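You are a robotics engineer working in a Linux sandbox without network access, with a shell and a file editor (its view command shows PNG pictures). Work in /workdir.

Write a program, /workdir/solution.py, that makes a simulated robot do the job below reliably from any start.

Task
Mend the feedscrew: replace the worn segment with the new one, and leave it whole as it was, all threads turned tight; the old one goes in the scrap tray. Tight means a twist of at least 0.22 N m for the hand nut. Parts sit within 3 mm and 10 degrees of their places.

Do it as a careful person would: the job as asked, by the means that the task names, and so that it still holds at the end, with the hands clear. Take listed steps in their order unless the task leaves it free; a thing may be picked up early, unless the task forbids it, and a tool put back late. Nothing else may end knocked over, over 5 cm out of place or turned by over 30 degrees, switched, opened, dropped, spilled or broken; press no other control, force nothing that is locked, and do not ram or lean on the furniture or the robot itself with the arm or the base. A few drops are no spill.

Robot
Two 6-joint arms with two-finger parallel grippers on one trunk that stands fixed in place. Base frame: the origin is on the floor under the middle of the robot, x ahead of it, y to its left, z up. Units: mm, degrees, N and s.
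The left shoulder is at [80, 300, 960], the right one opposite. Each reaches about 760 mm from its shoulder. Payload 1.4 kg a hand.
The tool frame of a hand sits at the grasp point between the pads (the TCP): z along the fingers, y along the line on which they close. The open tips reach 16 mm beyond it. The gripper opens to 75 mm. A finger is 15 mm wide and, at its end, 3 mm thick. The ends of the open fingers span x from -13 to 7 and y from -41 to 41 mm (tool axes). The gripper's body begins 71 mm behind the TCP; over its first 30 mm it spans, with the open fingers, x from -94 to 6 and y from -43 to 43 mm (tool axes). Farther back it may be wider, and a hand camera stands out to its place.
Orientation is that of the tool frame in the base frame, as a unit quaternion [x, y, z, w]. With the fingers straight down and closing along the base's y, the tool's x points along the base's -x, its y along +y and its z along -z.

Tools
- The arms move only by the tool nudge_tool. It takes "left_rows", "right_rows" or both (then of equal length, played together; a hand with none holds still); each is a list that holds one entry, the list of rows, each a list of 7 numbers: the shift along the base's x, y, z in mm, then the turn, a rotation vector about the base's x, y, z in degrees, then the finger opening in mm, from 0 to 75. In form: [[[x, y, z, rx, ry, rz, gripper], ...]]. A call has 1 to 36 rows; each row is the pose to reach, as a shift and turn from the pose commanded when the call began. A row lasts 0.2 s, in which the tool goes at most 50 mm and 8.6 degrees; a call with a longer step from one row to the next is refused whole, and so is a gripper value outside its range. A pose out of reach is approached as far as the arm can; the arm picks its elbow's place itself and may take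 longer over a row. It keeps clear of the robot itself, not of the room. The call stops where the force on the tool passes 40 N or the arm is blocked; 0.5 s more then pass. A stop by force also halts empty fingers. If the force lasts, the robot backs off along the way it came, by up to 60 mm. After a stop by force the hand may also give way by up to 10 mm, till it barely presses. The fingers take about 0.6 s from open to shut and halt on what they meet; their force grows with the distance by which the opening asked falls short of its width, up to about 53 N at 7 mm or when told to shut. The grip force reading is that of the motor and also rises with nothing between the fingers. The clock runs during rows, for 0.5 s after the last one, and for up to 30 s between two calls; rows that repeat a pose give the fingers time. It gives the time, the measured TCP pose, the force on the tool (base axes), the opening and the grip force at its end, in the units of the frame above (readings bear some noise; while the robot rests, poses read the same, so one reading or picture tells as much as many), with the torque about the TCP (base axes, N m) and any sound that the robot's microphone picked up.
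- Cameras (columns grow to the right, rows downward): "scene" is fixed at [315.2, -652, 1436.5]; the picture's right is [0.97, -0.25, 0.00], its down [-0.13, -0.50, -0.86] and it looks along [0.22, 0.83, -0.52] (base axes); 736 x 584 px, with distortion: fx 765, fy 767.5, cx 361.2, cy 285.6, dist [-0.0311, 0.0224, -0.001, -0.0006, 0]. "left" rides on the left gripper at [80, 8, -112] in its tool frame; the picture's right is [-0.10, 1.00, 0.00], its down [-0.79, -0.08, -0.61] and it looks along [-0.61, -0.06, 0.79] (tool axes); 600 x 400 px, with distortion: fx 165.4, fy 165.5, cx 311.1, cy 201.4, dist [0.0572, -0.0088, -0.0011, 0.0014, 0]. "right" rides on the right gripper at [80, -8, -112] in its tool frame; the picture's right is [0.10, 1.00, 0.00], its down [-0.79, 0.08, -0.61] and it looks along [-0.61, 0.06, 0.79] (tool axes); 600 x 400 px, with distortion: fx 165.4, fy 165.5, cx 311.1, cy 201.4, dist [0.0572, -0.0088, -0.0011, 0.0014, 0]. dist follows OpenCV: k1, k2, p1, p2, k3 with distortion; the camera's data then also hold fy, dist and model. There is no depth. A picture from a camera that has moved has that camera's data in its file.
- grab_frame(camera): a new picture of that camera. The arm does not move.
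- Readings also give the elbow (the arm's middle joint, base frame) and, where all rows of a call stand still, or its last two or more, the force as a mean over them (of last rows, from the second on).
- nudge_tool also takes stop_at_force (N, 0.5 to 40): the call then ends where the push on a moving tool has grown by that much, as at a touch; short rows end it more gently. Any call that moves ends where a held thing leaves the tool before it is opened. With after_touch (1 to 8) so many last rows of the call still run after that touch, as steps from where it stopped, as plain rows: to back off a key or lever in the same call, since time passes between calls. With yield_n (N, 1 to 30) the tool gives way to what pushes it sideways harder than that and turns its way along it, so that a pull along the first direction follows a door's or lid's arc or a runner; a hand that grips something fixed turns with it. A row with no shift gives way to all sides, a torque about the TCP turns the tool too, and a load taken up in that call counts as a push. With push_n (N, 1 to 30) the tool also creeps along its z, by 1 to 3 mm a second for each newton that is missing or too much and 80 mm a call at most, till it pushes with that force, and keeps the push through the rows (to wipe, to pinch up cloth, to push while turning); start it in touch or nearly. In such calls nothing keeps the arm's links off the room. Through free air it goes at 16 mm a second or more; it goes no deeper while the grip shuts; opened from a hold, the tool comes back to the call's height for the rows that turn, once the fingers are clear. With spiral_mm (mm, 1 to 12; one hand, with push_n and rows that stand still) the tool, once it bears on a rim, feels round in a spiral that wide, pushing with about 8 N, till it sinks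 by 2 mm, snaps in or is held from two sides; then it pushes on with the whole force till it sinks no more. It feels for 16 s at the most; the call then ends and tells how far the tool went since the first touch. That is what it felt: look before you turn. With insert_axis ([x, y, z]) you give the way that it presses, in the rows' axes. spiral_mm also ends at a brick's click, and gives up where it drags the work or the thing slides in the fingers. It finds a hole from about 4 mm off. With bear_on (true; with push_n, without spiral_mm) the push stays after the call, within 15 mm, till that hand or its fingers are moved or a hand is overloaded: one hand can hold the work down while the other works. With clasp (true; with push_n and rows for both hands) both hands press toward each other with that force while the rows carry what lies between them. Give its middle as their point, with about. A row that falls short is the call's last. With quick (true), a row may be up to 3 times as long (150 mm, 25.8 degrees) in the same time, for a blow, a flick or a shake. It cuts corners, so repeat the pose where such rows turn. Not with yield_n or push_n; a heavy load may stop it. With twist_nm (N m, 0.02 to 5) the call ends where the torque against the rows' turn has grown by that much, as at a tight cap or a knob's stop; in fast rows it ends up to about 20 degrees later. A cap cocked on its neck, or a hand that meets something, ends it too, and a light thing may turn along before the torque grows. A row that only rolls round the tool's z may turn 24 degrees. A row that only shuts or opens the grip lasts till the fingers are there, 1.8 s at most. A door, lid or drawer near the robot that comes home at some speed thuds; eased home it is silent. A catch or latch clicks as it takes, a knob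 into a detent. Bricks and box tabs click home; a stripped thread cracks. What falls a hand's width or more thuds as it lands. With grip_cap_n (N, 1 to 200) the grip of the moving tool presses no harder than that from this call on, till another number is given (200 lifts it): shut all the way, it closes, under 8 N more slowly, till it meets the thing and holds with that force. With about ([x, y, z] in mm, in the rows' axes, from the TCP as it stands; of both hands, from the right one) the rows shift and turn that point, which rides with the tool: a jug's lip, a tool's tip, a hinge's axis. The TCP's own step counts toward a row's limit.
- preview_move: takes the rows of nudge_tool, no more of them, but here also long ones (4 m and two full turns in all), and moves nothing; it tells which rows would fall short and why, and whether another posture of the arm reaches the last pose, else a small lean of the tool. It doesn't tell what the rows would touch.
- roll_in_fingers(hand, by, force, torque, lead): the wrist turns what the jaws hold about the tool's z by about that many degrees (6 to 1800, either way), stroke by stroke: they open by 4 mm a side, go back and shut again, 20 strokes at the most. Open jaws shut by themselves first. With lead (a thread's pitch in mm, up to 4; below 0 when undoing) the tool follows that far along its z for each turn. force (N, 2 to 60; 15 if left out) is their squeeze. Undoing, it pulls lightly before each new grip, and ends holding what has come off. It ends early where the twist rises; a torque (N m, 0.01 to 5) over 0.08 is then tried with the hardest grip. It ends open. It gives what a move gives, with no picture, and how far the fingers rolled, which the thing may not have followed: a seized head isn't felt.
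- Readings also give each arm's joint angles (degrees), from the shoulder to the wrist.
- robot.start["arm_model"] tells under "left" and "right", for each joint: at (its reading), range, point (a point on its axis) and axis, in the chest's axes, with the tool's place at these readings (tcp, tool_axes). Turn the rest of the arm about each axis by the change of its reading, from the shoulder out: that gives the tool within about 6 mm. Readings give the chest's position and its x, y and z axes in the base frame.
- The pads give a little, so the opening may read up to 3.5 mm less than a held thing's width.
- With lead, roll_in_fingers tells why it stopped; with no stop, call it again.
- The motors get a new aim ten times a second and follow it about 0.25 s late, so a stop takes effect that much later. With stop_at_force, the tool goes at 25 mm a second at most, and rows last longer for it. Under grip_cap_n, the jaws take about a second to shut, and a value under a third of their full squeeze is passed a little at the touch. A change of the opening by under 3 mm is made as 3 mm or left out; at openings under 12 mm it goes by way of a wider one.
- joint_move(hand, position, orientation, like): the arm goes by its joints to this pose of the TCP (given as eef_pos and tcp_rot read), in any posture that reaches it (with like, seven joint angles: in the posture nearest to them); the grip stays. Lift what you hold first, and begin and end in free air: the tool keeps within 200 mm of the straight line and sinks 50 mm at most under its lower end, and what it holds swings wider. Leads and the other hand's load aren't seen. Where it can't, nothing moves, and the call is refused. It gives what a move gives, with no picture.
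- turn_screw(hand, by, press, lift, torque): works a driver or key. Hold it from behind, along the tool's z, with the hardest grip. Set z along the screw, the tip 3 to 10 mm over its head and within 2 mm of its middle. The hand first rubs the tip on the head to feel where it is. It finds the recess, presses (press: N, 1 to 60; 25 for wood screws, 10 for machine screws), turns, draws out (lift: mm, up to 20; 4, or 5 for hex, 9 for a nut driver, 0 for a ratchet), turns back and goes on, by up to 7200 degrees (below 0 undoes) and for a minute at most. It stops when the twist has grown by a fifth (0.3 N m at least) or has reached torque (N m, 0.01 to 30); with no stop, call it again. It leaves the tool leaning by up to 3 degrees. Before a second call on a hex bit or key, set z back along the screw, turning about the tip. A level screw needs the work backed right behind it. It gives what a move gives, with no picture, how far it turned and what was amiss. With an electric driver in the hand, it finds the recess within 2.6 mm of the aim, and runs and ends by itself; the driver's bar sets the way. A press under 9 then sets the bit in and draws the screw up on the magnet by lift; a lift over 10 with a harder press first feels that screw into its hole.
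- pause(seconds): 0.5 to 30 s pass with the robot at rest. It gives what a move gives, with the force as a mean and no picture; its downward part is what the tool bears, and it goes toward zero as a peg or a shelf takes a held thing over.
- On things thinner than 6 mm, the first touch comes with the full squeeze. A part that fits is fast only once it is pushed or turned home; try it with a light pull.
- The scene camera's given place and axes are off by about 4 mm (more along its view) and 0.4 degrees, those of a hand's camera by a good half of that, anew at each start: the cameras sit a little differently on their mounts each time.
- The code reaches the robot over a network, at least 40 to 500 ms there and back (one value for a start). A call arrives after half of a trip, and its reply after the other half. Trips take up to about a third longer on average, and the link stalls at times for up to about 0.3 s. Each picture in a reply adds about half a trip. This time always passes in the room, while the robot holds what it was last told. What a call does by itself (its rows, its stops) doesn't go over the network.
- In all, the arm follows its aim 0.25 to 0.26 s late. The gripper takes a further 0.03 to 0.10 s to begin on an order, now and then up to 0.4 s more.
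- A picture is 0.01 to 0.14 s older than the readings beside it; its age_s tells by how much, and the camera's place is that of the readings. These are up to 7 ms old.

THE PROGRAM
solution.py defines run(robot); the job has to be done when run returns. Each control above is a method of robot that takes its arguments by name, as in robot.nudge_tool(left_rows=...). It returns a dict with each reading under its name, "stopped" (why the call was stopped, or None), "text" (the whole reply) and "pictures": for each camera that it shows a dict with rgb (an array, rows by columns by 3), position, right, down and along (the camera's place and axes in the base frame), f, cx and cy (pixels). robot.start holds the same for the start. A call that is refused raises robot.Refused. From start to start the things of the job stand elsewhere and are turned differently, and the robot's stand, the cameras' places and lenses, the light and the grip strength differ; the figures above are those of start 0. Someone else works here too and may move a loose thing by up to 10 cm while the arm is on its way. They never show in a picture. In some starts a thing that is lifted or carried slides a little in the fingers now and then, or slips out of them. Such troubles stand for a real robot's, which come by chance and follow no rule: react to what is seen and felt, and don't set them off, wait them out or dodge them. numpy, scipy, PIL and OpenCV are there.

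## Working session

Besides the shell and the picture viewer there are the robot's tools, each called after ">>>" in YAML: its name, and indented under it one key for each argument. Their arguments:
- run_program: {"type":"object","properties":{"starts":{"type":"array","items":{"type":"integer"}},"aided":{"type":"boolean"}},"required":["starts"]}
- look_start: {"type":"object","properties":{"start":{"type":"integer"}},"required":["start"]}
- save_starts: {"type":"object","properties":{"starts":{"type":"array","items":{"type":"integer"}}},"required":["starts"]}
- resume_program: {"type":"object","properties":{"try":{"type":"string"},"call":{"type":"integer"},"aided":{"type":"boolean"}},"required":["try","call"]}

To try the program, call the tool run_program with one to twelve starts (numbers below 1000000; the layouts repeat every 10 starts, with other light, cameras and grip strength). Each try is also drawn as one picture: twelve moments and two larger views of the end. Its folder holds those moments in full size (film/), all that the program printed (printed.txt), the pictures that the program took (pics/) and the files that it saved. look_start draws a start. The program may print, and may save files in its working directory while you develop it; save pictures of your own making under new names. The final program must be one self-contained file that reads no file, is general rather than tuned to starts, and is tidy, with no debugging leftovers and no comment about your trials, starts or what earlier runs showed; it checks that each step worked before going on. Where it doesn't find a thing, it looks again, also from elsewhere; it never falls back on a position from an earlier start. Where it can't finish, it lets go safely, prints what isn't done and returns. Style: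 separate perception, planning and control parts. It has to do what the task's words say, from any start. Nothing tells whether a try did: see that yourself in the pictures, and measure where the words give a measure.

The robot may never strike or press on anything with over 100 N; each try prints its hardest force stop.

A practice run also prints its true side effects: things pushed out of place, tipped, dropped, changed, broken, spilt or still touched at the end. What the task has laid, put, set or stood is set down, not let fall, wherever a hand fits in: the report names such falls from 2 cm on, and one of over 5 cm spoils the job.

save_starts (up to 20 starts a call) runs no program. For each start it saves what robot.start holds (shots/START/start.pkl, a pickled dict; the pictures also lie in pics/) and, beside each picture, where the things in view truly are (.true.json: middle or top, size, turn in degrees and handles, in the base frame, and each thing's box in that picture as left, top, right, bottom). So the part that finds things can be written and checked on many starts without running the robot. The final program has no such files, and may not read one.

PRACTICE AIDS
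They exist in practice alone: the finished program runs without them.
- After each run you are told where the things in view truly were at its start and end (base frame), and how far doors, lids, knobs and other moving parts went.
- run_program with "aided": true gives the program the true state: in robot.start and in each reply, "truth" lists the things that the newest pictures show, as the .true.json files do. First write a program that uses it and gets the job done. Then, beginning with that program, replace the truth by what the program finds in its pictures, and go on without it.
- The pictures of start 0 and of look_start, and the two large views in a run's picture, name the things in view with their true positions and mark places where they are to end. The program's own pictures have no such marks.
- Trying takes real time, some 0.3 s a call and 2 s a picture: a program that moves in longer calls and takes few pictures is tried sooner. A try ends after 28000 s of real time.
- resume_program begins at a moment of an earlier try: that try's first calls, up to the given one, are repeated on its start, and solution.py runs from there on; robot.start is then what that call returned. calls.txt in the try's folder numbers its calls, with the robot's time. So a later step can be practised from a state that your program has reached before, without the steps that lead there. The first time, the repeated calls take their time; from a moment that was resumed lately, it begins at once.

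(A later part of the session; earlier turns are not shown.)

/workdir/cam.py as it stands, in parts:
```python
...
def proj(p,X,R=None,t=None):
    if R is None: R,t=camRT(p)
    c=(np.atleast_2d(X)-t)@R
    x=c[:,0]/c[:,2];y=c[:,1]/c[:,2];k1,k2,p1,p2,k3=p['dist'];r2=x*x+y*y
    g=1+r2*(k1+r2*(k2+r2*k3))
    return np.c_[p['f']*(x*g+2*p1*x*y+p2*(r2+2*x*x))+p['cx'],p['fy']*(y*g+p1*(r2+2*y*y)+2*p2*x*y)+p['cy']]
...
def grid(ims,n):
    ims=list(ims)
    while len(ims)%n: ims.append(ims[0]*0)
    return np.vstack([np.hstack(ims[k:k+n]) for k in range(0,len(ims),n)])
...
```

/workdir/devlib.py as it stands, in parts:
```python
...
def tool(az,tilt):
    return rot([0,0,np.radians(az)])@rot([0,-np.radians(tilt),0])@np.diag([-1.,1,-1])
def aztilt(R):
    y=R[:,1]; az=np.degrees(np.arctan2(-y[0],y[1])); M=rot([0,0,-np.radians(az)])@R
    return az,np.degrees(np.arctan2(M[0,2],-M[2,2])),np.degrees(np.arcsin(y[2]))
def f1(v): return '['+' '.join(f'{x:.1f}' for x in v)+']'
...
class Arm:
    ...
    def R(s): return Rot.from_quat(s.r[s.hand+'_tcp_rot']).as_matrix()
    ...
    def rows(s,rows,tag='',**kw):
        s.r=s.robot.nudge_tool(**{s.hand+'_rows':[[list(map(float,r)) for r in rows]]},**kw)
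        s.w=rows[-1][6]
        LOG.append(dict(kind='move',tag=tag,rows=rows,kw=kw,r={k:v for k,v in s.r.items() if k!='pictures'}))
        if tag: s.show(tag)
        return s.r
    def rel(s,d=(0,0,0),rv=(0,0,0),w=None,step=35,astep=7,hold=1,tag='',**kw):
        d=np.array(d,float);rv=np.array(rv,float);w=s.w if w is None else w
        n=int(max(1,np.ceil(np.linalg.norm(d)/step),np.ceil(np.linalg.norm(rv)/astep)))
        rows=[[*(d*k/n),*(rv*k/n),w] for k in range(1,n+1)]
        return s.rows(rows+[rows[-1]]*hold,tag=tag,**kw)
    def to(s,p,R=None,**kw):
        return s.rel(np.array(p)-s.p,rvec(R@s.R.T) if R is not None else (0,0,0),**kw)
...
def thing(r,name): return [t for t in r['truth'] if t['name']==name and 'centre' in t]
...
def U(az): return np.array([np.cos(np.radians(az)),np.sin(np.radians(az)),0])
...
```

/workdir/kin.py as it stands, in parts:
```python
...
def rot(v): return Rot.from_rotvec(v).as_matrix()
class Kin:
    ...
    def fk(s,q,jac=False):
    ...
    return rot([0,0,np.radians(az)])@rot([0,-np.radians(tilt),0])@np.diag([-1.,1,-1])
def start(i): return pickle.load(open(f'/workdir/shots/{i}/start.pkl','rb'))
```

>>> run_program:
  starts: [4]
  aided: true

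```text
start 4: the program ran to its end; ended at 77 s after 43 calls; force stops 0; side effects: none; picture: runs/003_start4/film.png
truly, at the start (base frame, mm): mandrel middle [517.0, 151.0, 826.0], turned -110.0 degrees; segment middle [517.0, 151.0, 782.0], turned -110.0 degrees; segment middle [347.0, 271.0, 754.0], turned -40.0 degrees; segment middle [517.0, 151.0, 839.0], turned -110.0 degrees; segment middle [517.0, 151.0, 867.0], turned -110.0 degrees; end collar middle [517.0, 151.0, 889.0], turned -110.0 degrees; hand nut middle [517.0, 151.0, 909.0], turned -110.0 degrees; worn segment middle [517.0, 151.0, 810.0], turned -110.0 degrees; scrap tray top [567.0, -25.0, 744.0], turned -86.0 degrees; green plug middle [607.0, 385.0, 747.0], turned -180.0 degrees; lab bottle middle [620.0, -400.0, 938.0], turned -90.0 degrees; lab beaker middle [450.0, -510.0, 917.0], turned -90.0 degrees; yellow plug middle [649.0, 377.0, 747.0], turned 0.0 degrees; scrap tray middle [567.0, -25.0, 754.0], turned -86.0 degrees; top left counter drawer middle [522.0, -570.0, 744.0], slid to 0.0 (shut 0.0, open 445.0); leaflet middle [767.0, 98.0, 873.0], turned -90.0 degrees
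truly, at the end (base frame, mm): mandrel middle [517.0, 151.0, 826.0], turned -110.0 degrees; segment middle [517.0, 151.0, 782.0], turned -110.0 degrees; segment middle [347.0, 271.0, 754.0], turned -40.0 degrees; segment middle [517.0, 151.0, 839.0], turned -110.0 degrees; segment middle [517.0, 151.0, 867.0], turned -110.0 degrees; end collar middle [517.0, 150.0, 889.0], turned -38.0 degrees; hand nut middle [517.0, 151.0, 911.0], turned 108.0 degrees; worn segment middle [517.0, 151.0, 810.0], turned -110.0 degrees; scrap tray top [567.0, -25.0, 744.0], turned -86.0 degrees; scrap tray middle [567.0, -25.0, 754.0], turned -86.0 degrees; leaflet middle [767.0, 98.0, 873.0], turned -90.0 degrees; lab bottle middle [620.0, -400.0, 938.0], turned -90.0 degrees; lab beaker middle [450.0, -510.0, 917.0], turned -90.0 degrees; green plug middle [607.0, 385.0, 747.0], turned -180.0 degrees; yellow plug middle [649.0, 377.0, 747.0], turned 0.0 degrees; top left counter drawer middle [522.0, -570.0, 744.0], slid to 0.0 (shut 0.0, open 445.0)
truly, parts that move: top left counter drawer slides from 0 (shut) to 445 (open) mm: 0 at the start, 0 to 0 on the way, 0 at the end
0.75, 0.53, -0.06] w=36.8 g=56.1 stop=None 
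     T hand nut [517.0, 151.0, 910.0] yaw -87.0 tilt 0 [898.0, 922.0]
open t=50.8 p=[517.7 151.5 914.8] azt=[31.1 31.0 -0.6] F=[-2.7 0.2 -1.2] M=[0.05, -0.06, -0.02] w=54.9 g=0.0 stop=None 
     T hand nut [517.0, 151.0, 910.0] yaw -87.0 tilt 0 [898.0, 922.0]
     T mandrel [517.0, 151.0, 826.0] yaw -110.0 tilt 0 [740.0, 912.0]
back t=54.2 p=[516.3 151.7 917.0] azt=[-68.3 30.0 -0.1] F=[-6.1 0.9 -0.9] M=[0.05, -0.06, 0.04] w=54.9 g=0.0 stop=None 
fix t=55.2 p=[516.7 151.6 916.8] azt=[-68.2 30.0 -0.0] F=[-5.6 0.3 -0.4] M=[0.01, -0.04, 0.08] w=54.9 g=0.1 stop=None 
shut t=57.0 p=[518.9 152.0 917.0] azt=[-68.3 30.0 0.4] F=[-5.8 0.5 0.2] M=[0.04, -0.45, 0.06] w=36.8 g=55.5 stop=None 
     T hand nut [517.0, 151.0, 910.0] yaw -87.0 tilt 0 [898.0, 922.0]
     T mandrel [517.0, 151.0, 826.0] yaw -110.0 tilt 0 [740.0, 912.0]
turn t=60.4 p=[517.4 152.5 917.2] azt=[29.7 31.2 0.3] F=[0.7 -0.4 0.0] M=[0.61, 0.31, -0.11] w=36.4 g=55.8 stop=None 
     T hand nut [517.0, 151.0, 911.0] yaw 10.0 tilt 0 [899.0, 923.0]
open t=61.6 p=[517.2 151.8 917.4] azt=[31.4 30.7 -0.3] F=[-4.2 2.7 -0.9] M=[0.06, -0.06, -0.04] w=54.6 g=0.0 stop=None 
     T hand nut [517.0, 151.0, 911.0] yaw 10.0 tilt 0 [899.0, 923.0]
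     T mandrel [517.0, 151.0, 826.0] yaw -110.0 tilt 0 [740.0, 912.0]
back t=65.0 p=[517.0 150.8 916.7] azt=[-67.9 30.0 0.2] F=[-3.2 0.1 -0.8] M=[0.0, -0.09, 0.08] w=54.6 g=0.0 stop=None 
fix t=66.0 p=[517.3 151.4 916.4] azt=[-67.9 30.0 0.2] F=[-3.1 1.1 -1.0] M=[0.01, -0.02, 0.02] w=54.6 g=0.1 stop=None 
shut t=67.7 p=[519.1 152.1 916.7] azt=[-68.2 29.9 0.7] F=[-6.9 0.5 0.0] M=[0.01, -0.59, 0.06] w=36.0 g=56.2 stop=None 
     T hand nut [517.0, 151.0, 911.0] yaw 10.0 tilt 0 [899.0, 923.0]
     T mandrel [517.0, 151.0, 826.0] yaw -110.0 tilt 0 [740.0, 912.0]
turn t=71.2 p=[517.4 152.6 916.7] azt=[29.4 31.1 0.5] F=[-0.8 1.1 -0.8] M=[0.74, 0.36, -0.12] w=36.0 g=55.1 stop=None 
     T hand nut [517.0, 151.0, 911.0] yaw 107.0 tilt 0 [899.0, 923.0]
open t=72.4 p=[518.4 151.1 916.7] azt=[31.1 31.0 -0.6] F=[-3.3 2.3 -1.6] M=[0.07, -0.06, -0.01] w=54.9 g=0.1 stop=None 
     T hand nut [517.0, 151.0, 911.0] yaw 108.0 tilt 0 [899.0, 923.0]
     T mandrel [517.0, 151.0, 826.0] yaw -110.0 tilt 0 [740.0, 912.0]
back t=75.8 p=[516.3 151.1 916.7] azt=[-68.1 29.8 -0.0] F=[-4.8 0.1 -1.2] M=[0.03, -0.06, 0.03] w=54.9 g=0.1 stop=None 
fix t=76.8 p=[517.2 150.7 917.5] azt=[-68.1 29.9 0.0] F=[-4.9 -0.3 -2.6] M=[0.07, -0.08, 0.04] w=54.9 g=0.1 stop=None
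```

```bash
cd /workdir; R=$(ls -d runs/* | tail -1); echo $R; head -52 $R/printed.txt | cut -c1-200
```

```text
runs/003_start4
at t=6.8 p=[517.7 149.6 917.3] azt=[-68.4 30.0 -0.4] F=[1.9 0.7 1.9] M=[0.0, 0.02, -0.01] w=54.9 g=0.1 stop=None 
at t=7.8 p=[515.8 150.1 909.9] azt=[-68.3 29.8 -0.5] F=[3.5 -0.8 -0.6] M=[0.02, 0.08, 0.04] w=54.9 g=0.1 stop=None 
shut t=9.4 p=[517.8 151.1 910.0] azt=[-68.2 29.7 0.1] F=[2.8 0.7 0.3] M=[-0.02, 0.0, -0.06] w=36.8 g=56.1 stop=None 
     T hand nut [517.0, 151.0, 909.0] yaw -110.0 tilt 0 [897.0, 921.0]
     T mandrel [517.0, 151.0, 826.0] yaw -110.0 tilt 0 [740.0, 912.0]
turn t=12.5 p=[519.5 150.0 909.4] azt=[-19.5 29.9 0.7] F=[4.3 -0.8 -0.1] M=[0.15, 0.04, -0.1] w=36.0 g=52.9 stop=None 
     T hand nut [517.0, 151.0, 909.0] yaw -70.0 tilt 0 [897.0, 921.0]
turn t=15.4 p=[518.1 151.1 909.9] azt=[30.5 30.7 0.9] F=[0.4 1.1 0.7] M=[0.3, 0.3, -0.04] w=36.0 g=52.4 stop=None 
     T hand nut [517.0, 151.0, 909.0] yaw -20.0 tilt 0 [897.0, 921.0]
th: 74.9
right_gripper_force: 0.0
right_joint angles: [11.6, 26.2, 0.0, 93.9, 59.2, 89.4, 12.2]
right_elbow: [194.0, -273.2, 1196.9]
left joints allow a turn about the tool's z of: [170.0, -60.0]
chest position: [0.2, 0.0, 960.0]
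chest axes: [[1.0, 0.0, -0.0001], [0.0, 1.0, 0.0], [0.0001, 0.0, 1.0]]
open t=17.1 p=[517.6 150.4 911.7] azt=[31.3 30.4 0.6] F=[-2.9 1.7 -1.4] M=[0.02, -0.08, -0.03] w=54.9 g=0.1 stop=None 
     T hand nut [517.0, 151.0, 909.0] yaw -19.0 tilt 0 [897.0, 921.0]
     T mandrel [517.0, 151.0, 826.0] yaw -110.0 tilt 0 [740.0, 912.0]
back t=20.5 p=[515.8 146.6 917.8] azt=[-68.1 30.2 0.8] F=[-4.8 -0.2 -1.3] M=[0.04, -0.04, 0.08] w=54.9 g=0.1 stop=None 
fix t=21.7 p=[518.8 152.3 916.8] azt=[-68.3 30.1 0.3] F=[-4.0 0.2 -1.2] M=[0.02, -0.03, 0.04] w=54.9 g=0.0 stop=None 
shut t=22.9 p=[518.9 152.2 916.8] azt=[-68.3 30.0 0.2] F=[-4.8 0.4 0.5] M=[0.08, -0.34, 0.05] w=36.4 g=56.1 stop=None 
     T hand nut [517.0, 151.0, 909.0] yaw -19.0 tilt 0 [897.0, 921.0]
     T mandrel [517.0, 151.0, 826.0] yaw -110.0 tilt 0 [740.0, 912.0]
turn t=25.7 p=[518.5 152.8 916.8] azt=[-20.2 30.1 0.4] F=[1.3 -1.0 2.2] M=[0.48, 0.05, -0.13] w=36.4 g=55.6 stop=None 
     T hand nut [517.0, 151.0, 910.0] yaw 29.0 tilt 0 [897.0, 922.0]
turn t=28.5 p=[517.3 152.6 917.3] azt=[29.0 31.1 0.6] F=[-3.0 0.0 -0.3] M=[0.69, 0.44, -0.1] w=36.4 g=55.4 stop=None 
     T hand nut [517.0, 151.0, 910.0] yaw 79.0 tilt 0 [898.0, 922.0]
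open t=29.7 p=[518.3 151.8 917.4] azt=[30.7 31.0 -0.5] F=[-3.6 0.0 -1.6] M=[0.1, -0.07, 0.0] w=55.3 g=0.1 stop=None 
     T hand nut [517.0, 151.0, 910.0] yaw 79.0 tilt 0 [898.0, 922.0]
     T mandrel [517.0, 151.0, 826.0] yaw -110.0 tilt 0 [740.0, 912.0]
back t=33.1 p=[517.7 152.1 917.0] azt=[-68.2 30.3 0.2] F=[-5.1 -0.1 -1.3] M=[0.04, -0.07, 0.05] w=55.3 g=0.1 stop=None 
fix t=34.2 p=[518.1 151.2 916.7] azt=[-68.4 30.1 0.0] F=[-4.6 0.5 -1.3] M=[0.01, -0.06, 0.0] w=55.3 g=0.2 stop=None 
shut t=35.4 p=[518.6 151.4 916.4] azt=[-68.5 29.9 0.0] F=[0.0 1.0 -0.3] M=[0.06, -0.1, 0.0] w=36.8 g=56.2 stop=None 
     T hand nut [517.0, 151.0, 910.0] yaw 79.0 tilt 0 [898.0, 922.0]
     T mandrel [517.0, 151.0, 826.0] yaw -110.0 tilt 0 [740.0, 912.0]
turn t=38.8 p=[516.9 152.6 916.5] azt=[29.4 30.9 0.3] F=[-1.3 0.4 -0.3] M=[0.78, 0.61, -0.05] w=36.8 g=56.3 stop=None 
     T hand nut [517.0, 151.0, 910.0] yaw 176.0 tilt 0 [898.0, 922.0]
open t=40.0 p=[517.7 151.4 916.5] azt=[31.3 30.8 -0.6] F=[-4.0 1.7 -1.4] M=[0.06, -0.05, -0.04] w=54.6 g=0.2 stop=None 
     T hand nut [517.0, 151.0, 910.0] yaw 176.0 tilt 0 [898.0, 922.0]
     T mandrel [517.0, 151.0, 826.0] yaw -110.0 tilt 0 [740.0, 912.0]
back t=43.4 p=[517.9 150.3 917.0] azt=[-68.0 29.8 -0.2] F=[-5.4 0.0 -0.9] M=[0.01, -0.04, 0.05] w=54.6 g=0.2 stop=None 
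fix t=44.4 p=[517.5 150.8 915.8] azt=[-68.3 29.8 -0.2] F=[2.2 -0.8 0.0] M=[0.05, 0.04, 0.03] w=54.6 g=0.1 stop=None 
shut t=46.1 p=[519.0 152.4 914.7] azt=[-68.1 29.7 0.2] F=[-2.5 -0.2 0.5] M=[0.16, -0.22, 0.05] w=36.8 g=55.8 stop=None 
     T hand nut [517.0, 151.0, 910.0] yaw 176.0 tilt 0 [898.0, 922.0]
     T mandrel [517.0, 151.0, 826.0] yaw -110.0 tilt 0 [740.0, 912.0]
turn t=49.5 p=[517.0 152.7 915.0] azt=[29.3 31.1 0.4] F=[0.1 -0.3 1.0] M=[0.75, 0.53, -0.06] w=36.8 g=56.1 stop=None 
     T hand nut [517.0, 151.0, 910.0] yaw -87.0 tilt 0 [898.0, 922.0]
open t=50.8 p=[517.7 151.5 914.8] azt=[31.1 31.0 -0.6] F=[-2.7 0.2 -1.2] M=[0.05, -0.06, -0.02] w=54.9 g=0.0 stop=None 
     T hand nut [517.0, 151.0, 910.0] yaw -87.0 tilt 0 [898.0, 922.0]
     T mandrel [517.0, 151.0, 826.0] yaw -110.0 tilt 0 [740.0, 912.0]
back t=54.2 p=[516.3 151.7 917.0] azt=[-68.3 30.0 -0.1] F=[-6.1 0.9 -0.9] M=[0.05, -0.06, 0.04] w=54.9 g=0.0 stop=None 
```

```bash
cd /workdir; cat > e3.py <<'E'
def exp(robot):
    a=Arm(robot)
    m=np.array(thing(robot.start,'mandrel')[0]['centre']);m[2]=0
    az0=np.degrees(np.arctan2(m[1]-300,m[0]-60))
    a.rel((-20,0,80))
    T=35;H=60
    def sh(tag):
        print(f"{tag:10s} t={a.r['time_s']:.1f} p={f1(a.p)} azt={f1(aztilt(a.R))} F={f1(a.r['left_contact_force'])} q={f1(np.array(a.r['left_joint angles'])[[0,1,3,4,5,6]])}")
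    a.to(m+[0,0,960]-70*U(az0),tool(az0,T),w=55);sh('go')
    for k in range(2): a.r=robot.pause(seconds=1);sh('pause')
    a.rel();sh('zero')
    a.rel((0,0,-40));sh('-40')
    a.r=robot.pause(seconds=1);sh('pause')
    a.rel();sh('zero')
    for d in (-1,-1,-1,2,2,2,2,2,2,-2,-2,-2,-2,-2,-2): a.rel((0,0,d));sh(f'z{d}')
    for d in (2,2,2,2,-2,-2,-2,-2): a.rel(U(az0)*d);sh(f'r{d}')
    for d in (2,2,2,2,-2,-2,-2,-2): a.rel(U(az0+90)*d);sh(f't{d}')
    a.to(m+[0,0,950],tool(az0-H,T),w=55)
    z=915
    for k in range(3): a.to(m+[0,0,z],tool(az0-H,T),w=55,step=15);sh('at')
    tot=0;y0=-110
    for s in range(22):
        n=15
        rows=[[0,0,0,0,0,0,0]]+[[0,0,0.42*k/n,0,0,2*H*k/n,0] for k in range(1,n+1)]
        rows+=[rows[-1],[0,0,0.42,0,0,2*H,50]]+[[0,0,0.42,0,0,2*H*(1-k/n),50] for k in range(1,n+1)]
        r=a.rows(rows,grip_cap_n=25)
        t=thing(r,'hand nut')[0]; tot+=(t['yaw']-y0+60)%360-60;y0=t['yaw']
        print(s,r['time_s'],f1(a.p),t['centre'],tot,t['tilt'],t['foot_top_z'],thing(r,'mandrel')[0]['centre'],r['stopped'],[l for l in r['text'].split('\n') if 'sound' in l or 'hear' in l])
E
cat devlib.py e3.py > solution.py
```

```text
(no output)
```

>>> run_program:
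  starts: [4]
  aided: true

```text
start 4: the program ran to its end; ended at 230 s after 65 calls; force stops 0; side effects: none; picture: runs/004_start4/film.png
truly, at the start (base frame, mm): mandrel middle [517.0, 151.0, 826.0], turned -110.0 degrees; segment middle [517.0, 151.0, 782.0], turned -110.0 degrees; segment middle [347.0, 271.0, 754.0], turned -40.0 degrees; segment middle [517.0, 151.0, 839.0], turned -110.0 degrees; segment middle [517.0, 151.0, 867.0], turned -110.0 degrees; end collar middle [517.0, 151.0, 889.0], turned -110.0 degrees; hand nut middle [517.0, 151.0, 909.0], turned -110.0 degrees; worn segment middle [517.0, 151.0, 810.0], turned -110.0 degrees; scrap tray top [567.0, -25.0, 744.0], turned -86.0 degrees; green plug middle [607.0, 385.0, 747.0], turned -180.0 degrees; lab bottle middle [620.0, -400.0, 938.0], turned -90.0 degrees; lab beaker middle [450.0, -510.0, 917.0], turned -90.0 degrees; yellow plug middle [649.0, 377.0, 747.0], turned 0.0 degrees; scrap tray middle [567.0, -25.0, 754.0], turned -86.0 degrees; top left counter drawer middle [522.0, -570.0, 744.0], slid to 0.0 (shut 0.0, open 445.0); leaflet middle [767.0, 98.0, 873.0], turned -90.0 degrees
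truly, at the end (base frame, mm): mandrel middle [517.0, 151.0, 826.0], turned -110.0 degrees; segment middle [517.0, 151.0, 782.0], turned -110.0 degrees; segment middle [347.0, 271.0, 754.0], turned -40.0 degrees; segment middle [517.0, 151.0, 839.0], turned -110.0 degrees; segment middle [517.0, 151.0, 867.0], turned -110.0 degrees; end collar middle [517.0, 151.0, 889.0], turned -88.0 degrees; hand nut middle [517.0, 151.0, 917.0], turned -21.0 degrees; worn segment middle [517.0, 151.0, 810.0], turned -110.0 degrees; scrap tray top [567.0, -25.0, 744.0], turned -86.0 degrees; scrap tray middle [567.0, -25.0, 754.0], turned -86.0 degrees; leaflet middle [767.0, 98.0, 873.0], turned -90.0 degrees; lab bottle middle [620.0, -400.0, 938.0], turned -90.0 degrees; lab beaker middle [450.0, -510.0, 917.0], turned -90.0 degrees; green plug middle [607.0, 385.0, 747.0], turned -180.0 degrees; yellow plug middle [649.0, 377.0, 747.0], turned 0.0 degrees; top left counter drawer middle [522.0, -570.0, 744.0], slid to 0.0 (shut 0.0, open 445.0)
truly, parts that move: top left counter drawer slides from 0 (shut) to 445 (open) mm: 0 at the start, 0 to 0 on the way, 0 at the end
48.0 p=[516.3 150.8 913.1] azt=[-78.3 35.0 -0.4] F=[0.8 0.0 0.7] q=[11.5 38.3 70.3 56.2 58.0 -62.2]
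at         t=49.0 p=[516.8 150.7 913.0] azt=[-78.2 35.1 -0.3] F=[1.2 -0.9 0.6] q=[11.5 38.3 70.3 56.0 58.0 -62.1]
0 57.4 [517.3 151.3 912.5] [517.0, 151.0, 909.0] 119.0 0 [897.0, 921.0] [517.0, 151.0, 826.0] None []
1 65.6 [518.0 151.1 913.9] [517.0, 151.0, 910.0] 237.0 0 [898.0, 922.0] [517.0, 151.0, 826.0] None []
2 73.7 [517.9 150.9 913.9] [517.0, 151.0, 910.0] 356.0 0 [898.0, 922.0] [517.0, 151.0, 826.0] None []
3 81.9 [517.6 151.1 914.7] [517.0, 151.0, 911.0] 474.0 0 [899.0, 923.0] [517.0, 151.0, 826.0] None []
4 90.1 [517.2 151.0 914.5] [517.0, 151.0, 911.0] 591.0 0 [899.0, 923.0] [517.0, 151.0, 826.0] None []
5 98.3 [518.6 151.1 915.6] [517.0, 151.0, 911.0] 710.0 0 [899.0, 923.0] [517.0, 151.0, 826.0] None []
6 106.5 [517.9 150.8 915.1] [517.0, 151.0, 912.0] 827.0 0 [900.0, 924.0] [517.0, 151.0, 826.0] None []
7 114.8 [517.5 151.0 915.6] [517.0, 151.0, 912.0] 947.0 0 [900.0, 924.0] [517.0, 151.0, 826.0] None []
8 123.2 [517.9 151.1 916.0] [517.0, 151.0, 913.0] 1065.0 0 [901.0, 925.0] [517.0, 151.0, 826.0] None []
9 131.2 [517.8 150.7 916.3] [517.0, 151.0, 913.0] 1182.0 0 [901.0, 925.0] [517.0, 151.0, 826.0] None []
10 139.2 [518.0 151.0 917.1] [517.0, 151.0, 914.0] 1301.0 0 [902.0, 926.0] [517.0, 151.0, 826.0] None []
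11 147.2 [517.5 151.3 917.4] [517.0, 151.0, 914.0] 1418.0 0 [902.0, 926.0] [517.0, 151.0, 826.0] None []
12 155.4 [517.9 151.1 918.1] [517.0, 151.0, 914.0] 1538.0 0 [902.0, 926.0] [517.0, 151.0, 826.0] None []
13 163.7 [518.7 150.3 918.9] [517.0, 151.0, 915.0] 1656.0 0 [903.0, 927.0] [517.0, 151.0, 826.0] None []
14 171.9 [518.3 150.8 918.8] [517.0, 151.0, 915.0] 1773.0 0 [903.0, 927.0] [517.0, 151.0, 826.0] None []
15 180.3 [517.4 150.9 919.4] [517.0, 151.0, 916.0] 1892.0 0 [904.0, 928.0] [517.0, 151.0, 826.0] None []
16 188.9 [517.6 150.8 919.2] [517.0, 151.0, 916.0] 2009.0 0 [904.0, 928.0] [517.0, 151.0, 826.0] None []
17 197.1 [517.5 150.6 919.5] [517.0, 151.0, 916.0] 2129.0 0 [904.0, 928.0] [517.0, 151.0, 826.0] None []
18 205.1 [517.6 151.0 919.9] [517.0, 151.0, 917.0] 2248.0 0 [905.0, 929.0] [517.0, 151.0, 826.0] None []
19 213.3 [517.9 150.9 920.9] [517.0, 151.0, 917.0] 2368.0 0 [905.0, 929.0] [517.0, 151.0, 826.0] None []
20 221.5 [517.9 151.6 920.9] [517.0, 151.0, 917.0] 2488.0 0 [905.0, 929.0] [517.0, 151.0, 826.0] None []
21 229.6 [518.7 151.0 922.0] [517.0, 151.0, 917.0] 2609.0 0 [905.0, 929.0] [517.0, 151.0, 826.0] None []
```

```bash
cd /workdir; R=$(ls -d runs/* | tail -1); echo $R; head -42 $R/printed.txt | cut -c1-200
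```

```text
runs/004_start4
go         t=3.4 p=[450.1 174.1 962.9] azt=[-17.7 34.6 -0.5] F=[1.8 0.3 0.2] q=[17.7 8.7 103.1 33.6 89.6 0.3]
pause      t=5.0 p=[450.1 174.1 963.0] azt=[-17.7 34.6 -0.5] F=[2.9 -0.3 1.5] q=[17.7 8.7 103.2 33.6 89.6 0.2]
pause      t=6.7 p=[450.0 174.0 963.0] azt=[-17.7 34.6 -0.5] F=[3.3 -0.9 0.3] q=[17.7 8.7 103.2 33.6 89.6 0.2]
zero       t=7.7 p=[450.0 174.0 962.9] azt=[-17.7 34.6 -0.5] F=[3.7 0.4 1.1] q=[17.7 8.7 103.2 33.5 89.6 0.2]
-40        t=8.9 p=[451.2 173.0 934.1] azt=[-17.8 36.2 -0.5] F=[-0.2 0.1 2.4] q=[17.8 9.1 110.0 24.8 89.6 0.3]
pause      t=10.5 p=[451.1 173.0 933.9] azt=[-17.8 36.1 -0.5] F=[-0.5 0.9 2.1] q=[17.8 9.1 110.0 24.8 89.6 0.3]
zero       t=11.5 p=[451.1 173.0 933.8] azt=[-17.8 36.1 -0.5] F=[-0.2 0.9 1.4] q=[17.8 9.1 110.0 24.8 89.6 0.3]
z-1        t=12.5 p=[450.1 173.3 931.4] azt=[-17.8 35.9 -0.5] F=[-0.3 0.6 1.8] q=[17.8 9.2 110.4 24.5 89.6 0.3]
z-1        t=13.5 p=[450.1 173.3 931.3] azt=[-17.8 35.9 -0.5] F=[1.1 0.6 2.4] q=[17.8 9.2 110.4 24.4 89.6 0.3]
z-1        t=14.5 p=[450.8 173.0 930.3] azt=[-17.8 36.0 -0.5] F=[0.0 0.1 1.7] q=[17.8 9.3 110.6 24.1 89.6 0.3]
z2         t=15.5 p=[450.7 173.0 930.3] azt=[-17.8 36.0 -0.5] F=[-1.6 0.5 1.9] q=[17.8 9.3 110.5 24.1 89.6 0.3]
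z2         t=16.6 p=[450.7 173.0 930.3] azt=[-17.8 36.0 -0.5] F=[-0.5 0.0 0.5] q=[17.8 9.3 110.5 24.1 89.6 0.3]
z2         t=17.6 p=[450.8 173.0 930.5] azt=[-17.8 36.0 -0.5] F=[-1.8 1.0 -1.2] q=[17.8 9.3 110.5 24.2 89.6 0.3]
z2         t=18.6 p=[450.2 173.1 930.6] azt=[-17.8 35.8 -0.5] F=[-2.3 1.1 -0.9] q=[17.8 9.3 110.4 24.4 89.6 0.3]
z2         t=19.6 p=[450.7 172.8 932.6] azt=[-17.8 35.9 -0.5] F=[-2.3 1.4 -1.5] q=[17.8 9.3 110.0 24.9 89.6 0.3]
z2         t=20.6 p=[450.1 173.0 933.0] azt=[-17.8 35.5 -0.5] F=[-1.9 0.7 -1.6] q=[17.8 9.3 109.8 25.3 89.6 0.3]
z-2        t=21.7 p=[450.1 172.9 933.0] azt=[-17.8 35.5 -0.5] F=[-1.6 0.7 -0.9] q=[17.8 9.3 109.8 25.3 89.6 0.3]
z-2        t=22.7 p=[450.1 172.9 933.0] azt=[-17.8 35.5 -0.5] F=[0.8 0.5 0.4] q=[17.8 9.3 109.8 25.3 89.6 0.3]
z-2        t=23.7 p=[450.2 172.9 932.9] azt=[-17.8 35.7 -0.6] F=[0.3 -0.2 0.8] q=[17.8 9.3 109.8 25.2 89.6 0.3]
z-2        t=24.7 p=[450.0 172.9 932.1] azt=[-17.8 35.7 -0.6] F=[0.3 0.5 1.9] q=[17.9 9.3 110.0 25.0 89.6 0.3]
z-2        t=25.8 p=[449.7 173.0 930.7] azt=[-17.8 35.7 -0.6] F=[-0.3 0.0 1.7] q=[17.9 9.3 110.3 24.6 89.6 0.3]
z-2        t=26.8 p=[450.3 172.8 928.9] azt=[-17.8 35.9 -0.5] F=[-0.3 0.9 2.4] q=[17.9 9.5 110.6 24.0 89.6 0.3]
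r2         t=27.8 p=[450.3 173.0 926.4] azt=[-17.8 35.4 -0.5] F=[-2.3 1.6 0.0] q=[17.8 9.8 110.6 24.0 89.6 0.3]
r2         t=28.8 p=[450.3 173.0 923.7] azt=[-17.9 35.1 -0.5] F=[-2.3 1.1 -0.5] q=[17.9 10.3 110.6 24.0 89.6 0.3]
r2         t=29.8 p=[450.9 172.5 922.6] azt=[-18.0 35.1 -0.5] F=[-2.6 1.1 -0.4] q=[17.9 10.6 110.4 24.0 89.6 0.3]
r2         t=30.8 p=[453.5 171.7 923.4] azt=[-17.9 35.2 -0.5] F=[-3.6 1.2 -0.9] q=[17.9 11.0 109.8 24.0 89.6 0.3]
r-2        t=31.8 p=[453.6 171.7 923.5] azt=[-17.9 35.2 -0.5] F=[-1.8 1.1 -0.7] q=[17.9 11.0 109.8 24.0 89.6 0.3]
r-2        t=32.8 p=[453.4 171.5 923.6] azt=[-17.9 35.2 -0.5] F=[0.5 0.0 1.1] q=[17.9 11.0 109.8 24.0 89.6 0.3]
r-2        t=33.8 p=[452.4 172.0 921.9] azt=[-17.9 35.0 -0.5] F=[3.4 -0.7 0.5] q=[17.9 11.0 110.1 24.0 89.6 0.3]
r-2        t=34.8 p=[450.6 172.8 920.0] azt=[-17.9 34.6 -0.5] F=[3.8 -1.6 1.0] q=[17.9 10.9 110.5 23.9 89.6 0.3]
t2         t=35.8 p=[450.7 173.9 920.0] azt=[-17.7 34.6 -0.4] F=[3.6 -1.1 -0.3] q=[17.7 10.9 110.5 23.9 89.6 0.2]
t2         t=36.9 p=[451.1 174.5 919.8] azt=[-17.8 34.6 -0.4] F=[3.5 -0.9 0.3] q=[17.6 10.9 110.5 23.9 89.6 0.0]
t2         t=37.9 p=[451.3 176.8 919.8] azt=[-17.9 34.7 -0.2] F=[4.5 -2.3 0.5] q=[17.3 10.8 110.6 23.9 89.5 -0.3]
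t2         t=38.9 p=[452.0 179.4 919.7] azt=[-17.6 34.6 -0.1] F=[2.9 -2.3 1.1] q=[17.0 10.8 110.6 23.9 89.5 -0.6]
t-2        t=39.9 p=[451.7 178.7 919.7] azt=[-17.8 34.7 -0.1] F=[2.5 -0.2 -0.1] q=[17.1 10.8 110.7 23.9 89.6 -0.5]
t-2        t=40.9 p=[451.5 177.6 919.9] azt=[-18.0 34.6 -0.1] F=[6.1 -0.7 1.5] q=[17.3 10.8 110.7 23.9 89.6 -0.5]
t-2        t=41.9 p=[451.3 177.5 919.8] azt=[-18.0 34.6 -0.1] F=[4.3 -0.3 0.0] q=[17.3 10.8 110.7 23.9 89.6 -0.5]
t-2        t=42.9 p=[450.4 174.9 919.7] azt=[-18.1 34.5 -0.2] F=[2.8 -0.8 1.4] q=[17.6 10.8 110.7 23.9 89.6 -0.3]
at         t=47.0 p=[517.1 150.5 919.6] azt=[-78.5 35.2 -0.1] F=[1.3 0.0 2.1] q=[11.5 38.3 68.8 57.7 57.9 -62.5]
at         t=48.0 p=[516.3 150.8 913.1] azt=[-78.3 35.0 -0.4] F=[0.8 0.0 0.7] q=[11.5 38.3 70.3 56.2 58.0 -62.2]
at         t=49.0 p=[516.8 150.7 913.0] azt=[-78.2 35.1 -0.3] F=[1.2 -0.9 0.6] q=[11.5 38.3 70.3 56.0 58.0 -62.1]
0 57.4 [517.3 151.3 912.5] [517.0, 151.0, 909.0] 119.0 0 [897.0, 921.0] [517.0, 151.0, 826.0] None []
```

```bash
cd /workdir; cat > an1.py <<'E'
from kin import *
from scipy.optimize import least_squares
np.set_printoptions(precision=2,suppress=True,linewidth=170)
k=Kin(start(4),'left')
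for run in ['002_start4','004_start4']:
    L=[l for l in pickle.load(open(f'runs/{run}/log.pkl','rb')) if l['kind']=='move'][:45]
    p=np.array([400,300,890.]);R=np.diag([-1.,1,-1])
    D=[];T=[];Q=[];E=[]
    for l in L:
        row=np.array(l['rows'][-1]);p=p+row[:3];R=rot(np.radians(row[3:6]))@R
        r=l['r'];q=np.array(r['left_joint angles'])[J]
        x,Rq,Jm,_=k.fk(q,True)
        pr=np.array(r['left_eef_pos']);Rr=Rot.from_quat(r['left_tcp_rot']).as_matrix()
        E.append(np.r_[x-pr,np.degrees(Rot.from_matrix(Rq@Rr.T).as_rotvec())])
        e=np.r_[p-pr,Rot.from_matrix(R@Rr.T).as_rotvec()]
        D.append(np.degrees(np.linalg.solve(Jm,e)));Q.append(q)
        T.append(Jm.T@np.r_[np.array(r['left_contact_force'])/1000,r['left_moment']])
    D=np.array(D);T=np.array(T);Q=np.array(Q)
    print('fk err',np.mean(E,0),np.std(E,0))
    for j in range(6):
        c=np.polyfit(D[:,j],T[:,j],1);print(j,'Nm/deg',c,'res',np.std(np.polyval(c,D[:,j])-T[:,j]).round(3),'lead range',D[:,j].min().round(2),D[:,j].max().round(2))
    if run[2]=='2':
        for i in range(1,len(D)): print((Q[i]-Q[i-1]).round(1),D[i],T[i])
E
python3 an1.py
```

```text
fk err [ 0.07 -0.06 -0.1   0.    0.03  0.01] [0.22 0.22 0.24 0.04 0.09 0.07]
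0 Nm/deg [-0.7   0.23] res 0.371 lead range -0.17 1.02
1 Nm/deg [ 0.1  -0.06] res 0.744 lead range -0.16 3.4
2 Nm/deg [-0.4  -1.01] res 1.243 lead range -6.14 -1.28
3 Nm/deg [ 0.31 -0.58] res 0.862 lead range 0.6 4.04
4 Nm/deg [0.07 0.02] res 0.119 lead range -1.15 0.91
5 Nm/deg [-0.14  0.01] res 0.075 lead range -0.47 0.82
[ 18.2   7.2 -13.7 -14.2  -0.8   0.6] [ 0.51  2.4  -3.98  1.79 -0.42  0.07] [-0.25  0.42  1.38  1.22  0.08 -0.04]
[ 0.2  1.6 -0.3 -0.9  0.  -0.1] [ 0.58  2.42 -4.09  1.84 -0.36 -0.17] [ 0.11  1.39  2.73  1.99 -0.08  0.04]
[  0.2   0.1   1.4 -12.2   0.3   0.1] [ 0.46  1.97 -2.76  1.73 -0.41 -0.32] [-0.57 -1.28 -2.2  -1.46  0.11  0.02]
[-0.1  0.   1.7 -0.7 -0.1 -0.1] [ 0.42  1.39 -2.84  2.06 -0.48 -0.44] [-0.43 -1.19 -1.4  -0.75  0.16  0.01]
[  0.  -11.7  23.3 -25.6  -0.1  -0.5] [ 0.43 -0.15 -1.75  1.24 -0.39 -0.08] [-0.13 -0.4  -1.57 -1.08  0.05 -0.  ]
[ 0.1 -1.   0.1 -0.3  0.1  0.1] [ 0.41 -0.16 -1.6   0.98 -0.36  0.26] [-0.41  0.02 -1.01 -0.79  0.14 -0.08]
[  7.7   5.9 -11.1  14.4  31.8  37.4] [ 0.44  1.27 -2.34  1.9  -0.07  0.56] [-0.96  0.19  1.25  0.96  0.31 -0.16]
[-0.1  1.2 -0.2  0.6  0.   0.6] [ 0.31  1.48 -2.99  2.58 -0.53  0.74] [-0.21  0.86  1.71  1.09  0.03 -0.14]
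[ -0.5  22.1 -41.7  44.9   2.1  36.5] [-0.16  1.4  -2.55  1.43 -1.1   0.31] [-0.5   1.45  2.14  1.72 -0.03 -0.32]
[-0.3 -0.1  1.3 -0.6  0.   0.3] [-0.17  0.53 -1.61  0.6  -1.15  0.01] [ 0.91 -0.2  -0.32 -0.25 -0.21  0.01]
[ -14.4  -22.2   40.4  -44.3  -64.8 -111.7] [ 0.22  1.74 -3.36  3.08 -0.41 -0.47] [ 0.21  0.15 -0.01 -0.07  0.03  0.05]
[-0.1  0.4 -0.8  1.  -0.4 -0.8] [ 0.1   1.71 -3.08  2.51 -0.7  -0.3 ] [ 0.71  0.86  1.69  1.08 -0.16  0.17]
[  0.1  20.9 -38.9  42.5  -3.3 -36.2] [ 0.87  3.4  -6.14  4.04  0.64 -0.12] [-0.11  0.03  0.11  0.13  0.03  0.06]
[ 0.4  0.6 -1.   0.8  0.3 -0.2] [ 1.02  2.9  -5.02  3.26  0.91  0.15] [-0.35 -0.79 -0.75 -0.4  -0.08 -0.04]
[  6.7 -19.8  37.2 -41.8  32.9  74.2] [ 0.67  0.14 -2.42  1.75  0.16  0.39] [-0.23 -0.6  -1.21 -0.81  0.07 -0.09]
[ 0.4 -1.6  0.1 -0.3  1.2  0.1] [ 0.61  0.32 -2.67  1.83  0.31  0.54] [-0.01 -0.31 -1.2  -0.94 -0.05 -0.04]
[  0.2 -13.9  25.6 -11.9   0.6   0. ] [ 0.49 -0.08 -1.6   1.23 -0.17  0.75] [-0.41 -0.39 -1.28 -0.8   0.11 -0.09]
[ 0.   0.   0.5 -0.3  0.   0.2] [ 0.32 -0.06 -1.51  1.06 -0.6   0.75] [-0.05 -0.25 -1.02 -0.66  0.02 -0.07]
[ -0.2  -1.2  19.  -28.6  -0.2   0.2] [ 0.29  0.01 -1.44  1.89 -0.87  0.39] [ 0.1  -0.47 -1.32 -0.7   0.01 -0.03]
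[ 0.   0.   0.   0.  -0.2  0. ] [ 0.29  0.43 -1.6   2.43 -0.89  0.08] [ 0.07  0.    0.21  0.12 -0.01  0.02]
[  0.    7.7   4.3 -10.8  -0.2   0. ] [ 0.22  0.68 -1.28  1.51 -0.84 -0.16] [ 0.16 -0.93 -0.86 -0.36 -0.04  0.09]
[ 0.   0.4  0.2 -0.9  0.  -0.2] [ 0.2   0.76 -1.29  1.48 -0.75 -0.21] [ 0.65 -0.97 -0.78 -0.32 -0.24  0.09]
[  0.    6.9 -19.5  32.3  -0.1  -0.4] [ 0.2   1.15 -2.36  2.36 -0.53  0.12] [-0.08  0.74  1.74  1.    0.06 -0.  ]
[ 0.   0.  -0.9  1.1  0.2  0.2] [ 0.15  1.21 -2.43  2.5  -0.53  0.28] [ 0.18  0.37  1.25  0.79 -0.11 -0.02]
[ -0.2  -7.6 -18.6  27.7  -0.1  -0.2] [ 0.29  0.31 -3.3   2.63 -0.41  0.66] [ 0.31  0.87  1.02  0.38 -0.13 -0.03]
[ 0.  -1.  -1.   0.6  0.   0.1] [ 0.37  0.28 -3.22  2.61 -0.34  0.82] [ 0.53  1.14  0.92  0.11 -0.19  0.03]
fk err [ 0.13 -0.04  0.03 -0.   -0.01  0.02] [0.2  0.23 0.25 0.04 0.06 0.05]
0 Nm/deg [-1.51  0.7 ] res 0.387 lead range 0.03 0.74
1 Nm/deg [ 0.28 -0.3 ] res 0.587 lead range -0.38 2.64
2 Nm/deg [-1.06 -2.11] res 0.738 lead range -4.7 -1.07
3 Nm/deg [ 0.74 -0.96] res 0.575 lead range 0.55 3.59
4 Nm/deg [0.06 0.  ] res 0.111 lead range -0.88 0.39
5 Nm/deg [-0.31  0.02] res 0.107 lead range -0.54 0.53
```

```bash
cd /workdir; cat > an1.py <<'E'
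from kin import *
from scipy.optimize import least_squares
np.set_printoptions(precision=2,suppress=True,linewidth=170)
k=Kin(start(4),'left')
for run in ['002_start4','004_start4']:
    L=[l for l in pickle.load(open(f'runs/{run}/log.pkl','rb')) if l['kind']=='move'][:42]
    def leads(x0):
        p=np.array([400,300,886.])+x0[:3];R=rot(np.radians(x0[3:6]))@np.diag([-1.,1,-1])
        D=[];Q=[]
        for l in L:
            row=np.array(l['rows'][-1]);p=p+row[:3];R=rot(np.radians(row[3:6]))@R
            r=l['r'];q=np.array(r['left_joint angles'])[J]
            x,Rq,Jm,_=k.fk(q,True)
            pr=np.array(r['left_eef_pos']);Rr=Rot.from_quat(r['left_tcp_rot']).as_matrix()
            e=np.r_[p-pr,Rot.from_matrix(R@Rr.T).as_rotvec()]
            D.append(np.degrees(np.linalg.solve(Jm,e)));Q.append(q)
        return np.array(D),np.array(Q)
    D,Q=leads(np.zeros(6));dQ=np.diff(Q,axis=0);M=np.abs(dQ)>0.25
    def res(x):
        D,_=leads(x[:6]); return ((D[1:]-np.sign(dQ)*x[6:12])*M).ravel()
    s=least_squares(res,np.zeros(12),loss='soft_l1',f_scale=0.2);print(s.x,np.std(s.fun))
    D,_=leads(s.x[:6])
    for i in range(1,len(D),1 if run[2]=='2' else 2): print(str(dQ[i-1].round(1)).ljust(46),D[i])
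E
python3 an1.py
```

```text
[-1.31  4.52  0.56  0.71 -0.69 -0.02  0.33  0.79  0.47  0.53  0.42  0.29] 0.27004499572726387
[ 18.2   7.2 -13.7 -14.2  -0.8   0.6]          [ 0.26  0.9  -0.86 -0.52  0.2  -0.17]
[ 0.2  1.6 -0.3 -0.9  0.  -0.1]                [ 0.34  0.94 -0.96 -0.5   0.26 -0.41]
[  0.2   0.1   1.4 -12.2   0.3   0.1]          [ 0.23  0.56  0.38 -0.7   0.18 -0.55]
[-0.1  0.   1.7 -0.7 -0.1 -0.1]                [ 0.18  0.03  0.22 -0.33  0.11 -0.66]
[  0.  -11.7  23.3 -25.6  -0.1  -0.5]          [ 0.17 -1.02  0.59 -0.92  0.13 -0.28]
[ 0.1 -1.   0.1 -0.3  0.1  0.1]                [ 0.14 -1.04  0.73 -1.16  0.16  0.06]
[  7.7   5.9 -11.1  14.4  31.8  37.4]          [ 0.34  0.69 -0.47  0.41  0.85  0.36]
[-0.1  1.2 -0.2  0.6  0.   0.6]                [ 0.21  0.92 -1.13  1.1   0.39  0.54]
[ -0.5  22.1 -41.7  44.9   2.1  36.5]          [-0.3   0.66 -0.29  0.42 -0.26  0.46]
[-0.3 -0.1  1.3 -0.6  0.   0.3]                [-0.31 -0.14  0.53 -0.35 -0.31  0.16]
[ -14.4  -22.2   40.4  -44.3  -64.8 -111.7]    [-0.34  0.56 -0.52  0.55 -0.57 -0.44]
[-0.1  0.4 -0.8  1.  -0.4 -0.8]                [-0.47  0.51 -0.21 -0.02 -0.87 -0.27]
[  0.1  20.9 -38.9  42.5  -3.3 -36.2]          [ 0.17  0.98 -0.9   0.64  0.05 -0.36]
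[ 0.4  0.6 -1.   0.8  0.3 -0.2]                [ 0.33  0.4   0.39 -0.23  0.33 -0.1 ]
[  6.7 -19.8  37.2 -41.8  32.9  74.2]          [ 0.42 -1.02  0.29 -0.49  0.73  0.19]
[ 0.4 -1.6  0.1 -0.3  1.2  0.1]                [ 0.36 -0.85  0.07 -0.43  0.88  0.33]
[  0.2 -13.9  25.6 -11.9   0.6   0. ]          [ 0.2  -0.94  0.52 -0.73  0.37  0.49]
[ 0.   0.   0.5 -0.3  0.   0.2]                [ 0.03 -0.91  0.6  -0.89 -0.06  0.5 ]
[ -0.2  -1.2  19.  -28.6  -0.2   0.2]          [-0.02 -0.32  0.35 -0.26 -0.38  0.15]
[ 0.   0.   0.   0.  -0.2  0. ]                [-0.03  0.1   0.2   0.27 -0.4  -0.16]
[  0.    7.7   4.3 -10.8  -0.2   0. ]          [-0.1   0.69  0.35 -0.83 -0.35 -0.4 ]
[ 0.   0.4  0.2 -0.9  0.  -0.2]                [-0.12  0.8   0.33 -0.87 -0.27 -0.45]
[  0.    6.9 -19.5  32.3  -0.1  -0.4]          [-0.08  0.64 -0.46  0.27  0.06 -0.16]
[ 0.   0.  -0.9  1.1  0.2  0.2]                [-0.13  0.68 -0.51  0.41  0.07  0.01]
[ -0.2  -7.6 -18.6  27.7  -0.1  -0.2]          [ 0.01 -0.8  -0.92  0.67  0.19  0.39]
[ 0.  -1.  -1.   0.6  0.   0.1]                [ 0.09 -0.86 -0.81  0.65  0.25  0.56]
[-2.37  5.14 -0.93  0.78 -0.12  0.39  0.3   0.67  0.62  0.7  -0.13  0.13] 0.16395264262691014
[ 18.1 -11.5  17.7 -41.   -1.1   0.7]          [ 0.28 -0.74  0.55 -0.59  0.49  0.08]
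[ 0.1  0.4  6.8 -8.7  0.   0.1]                [ 0.17  0.74  0.78 -0.68  0.44  0.06]
[ 0.   0.1  0.4 -0.3  0.   0. ]                [ 0.18  0.71  0.52 -0.65  0.48  0.04]
[ 0.   0.1  0.2 -0.3  0.   0. ]                [ 0.15  0.69  0.71 -0.71  0.45  0.03]
[0. 0. 0. 0. 0. 0.]                            [0.15 0.46 0.03 0.19 0.44 0.03]
[ 0.   0.  -0.1  0.2  0.   0. ]                [ 0.16  0.2  -0.44  0.71  0.48  0.02]
[ 0.   0.  -0.2  0.4  0.   0. ]                [ 0.1  -0.06 -0.39  0.66  0.37 -0.02]
[0. 0. 0. 0. 0. 0.]                            [ 0.08  0.16  0.29 -0.25  0.36 -0.03]
[ 0.1  0.   0.2 -0.2  0.   0. ]                [ 0.12  0.45  0.63 -0.75  0.47 -0.02]
[ 0.   0.2  0.3 -0.6  0.   0. ]                [ 0.11  0.62  0.51 -0.55  0.44 -0.01]
[0.1 0.5 0.  0.  0.  0. ]                      [ 0.15  0.57 -0.3  -0.53  0.5   0.1 ]
[ 0.   0.4 -0.6  0.   0.   0. ]                [ 0.1   0.74 -0.63 -0.26  0.45  0.06]
[0. 0. 0. 0. 0. 0.]                            [ 0.06 -0.08  0.4  -0.48  0.43  0.03]
[ 0.  -0.1  0.4 -0.1  0.   0. ]                [ 0.11 -0.92  0.81 -0.63  0.43  0.06]
[-0.1  0.   0.   0.   0.  -0.2]                [-0.31 -0.93  0.78 -0.61  0.08 -0.25]
[-0.3  0.   0.   0.   0.  -0.3]                [-0.34 -0.75  0.51 -0.46 -0.32 -0.27]
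[0.2 0.  0.  0.  0.  0. ]                      [ 0.07 -0.76  0.58 -0.51  0.13  0.36]
[0.3 0.  0.  0.  0.  0.2]                      [ 0.32 -0.8   0.62 -0.61  0.43  0.63]
[-0.2  2.   4.9 -4.8  0.  -1.4]                [-0.15  0.66  0.75 -0.79  0.1   0.28]
[ 0.   0.   0.  -0.2  0.   0.1]                [-0.1   0.11  0.8  -1.01  0.52  0.62]
[ 0.  -0.1 -0.1 -0.1 -0.2 -0.2]                [-0.14  0.79 -0.41  0.51  0.14  0.16]
```

```bash
cd /workdir; cat > an2.py <<'E'
from cam import *
import json
ims=[]
for i in [10,11,2,3,14,5,6,17,8,19]:
    d=pickle.load(open(f'shots/{i}/start.pkl','rb'));p=d['pictures']['scene']
    s=2.5
    X,Y=np.meshgrid(np.arange(900,100,-s),np.arange(600,-400,-s),indexing='ij')
    uv=proj(p,np.c_[X.ravel(),Y.ravel(),np.full(X.size,740)]).astype(np.float32).reshape(*X.shape,2)
    im=cv2.remap(p['rgb'][:,:,::-1],uv[...,0],uv[...,1],cv2.INTER_LINEAR)
    px=lambda x,y:(int((600-y)/s),int((900-x)/s))
    for r in (300,400,500,600,700): cv2.circle(im,px(60,300),int(r/s),(0,200,0),1)
    cv2.circle(im,px(60,-300),int(600/s),(200,0,0),1)
    cv2.putText(im,str(i),(5,20),0,0.7,(0,0,255),2)
    T={}
    for j in (i%10,i%10+10):
      for c in ('scene','left','right'):
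        for t in json.load(open(f'shots/{j}/pics/000_{c}.true.json'))['things']:
            if 'centre' in t: T[t['name']]=t
    print(i,{k:T[k]['centre'][:2] for k in ('mandrel','scrap tray','top left counter drawer','leaflet','green plug') if k in T},T.get('leaflet',{}).get('size'),T.get('leaflet',{}).get('yaw'))
    ims.append(im)
cv2.imwrite('v/a.png',grid(ims,4))
E
python3 an2.py
```

```text
10 {'mandrel': [530.0, 226.0], 'scrap tray': [606.0, -64.0], 'top left counter drawer': [622.0, -520.0], 'green plug': [707.0, 435.0]} None None
11 {'mandrel': [517.0, 212.0], 'scrap tray': [621.0, 6.0], 'top left counter drawer': [622.0, -520.0], 'green plug': [707.0, 435.0]} None None
2 {'mandrel': [426.0, 221.0], 'top left counter drawer': [522.0, -520.0], 'green plug': [607.0, 435.0]} None None
3 {'mandrel': [482.0, 56.0], 'scrap tray': [538.0, -131.0], 'top left counter drawer': [522.0, -570.0], 'green plug': [607.0, 385.0]} None None
14 {'mandrel': [517.0, 151.0], 'scrap tray': [567.0, -25.0], 'top left counter drawer': [522.0, -570.0], 'leaflet': [767.0, 98.0], 'green plug': [607.0, 385.0]} [420.0, 193.0, 265.0] -90.0
5 {'mandrel': [493.0, 38.0], 'scrap tray': [556.0, -192.0], 'top left counter drawer': [572.0, -620.0], 'green plug': [657.0, 335.0]} None None
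6 {'mandrel': [498.0, 225.0], 'scrap tray': [508.0, 44.0], 'top left counter drawer': [522.0, -520.0], 'green plug': [607.0, 435.0]} None None
17 {'mandrel': [514.0, 114.0], 'top left counter drawer': [522.0, -520.0], 'green plug': [607.0, 435.0]} None None
8 {'mandrel': [495.0, 71.0], 'scrap tray': [590.0, -153.0], 'top left counter drawer': [572.0, -620.0], 'green plug': [657.0, 335.0]} None None
19 {'mandrel': [486.0, 59.0], 'scrap tray': [464.0, -129.0], 'green plug': [607.0, 335.0]} None None
```

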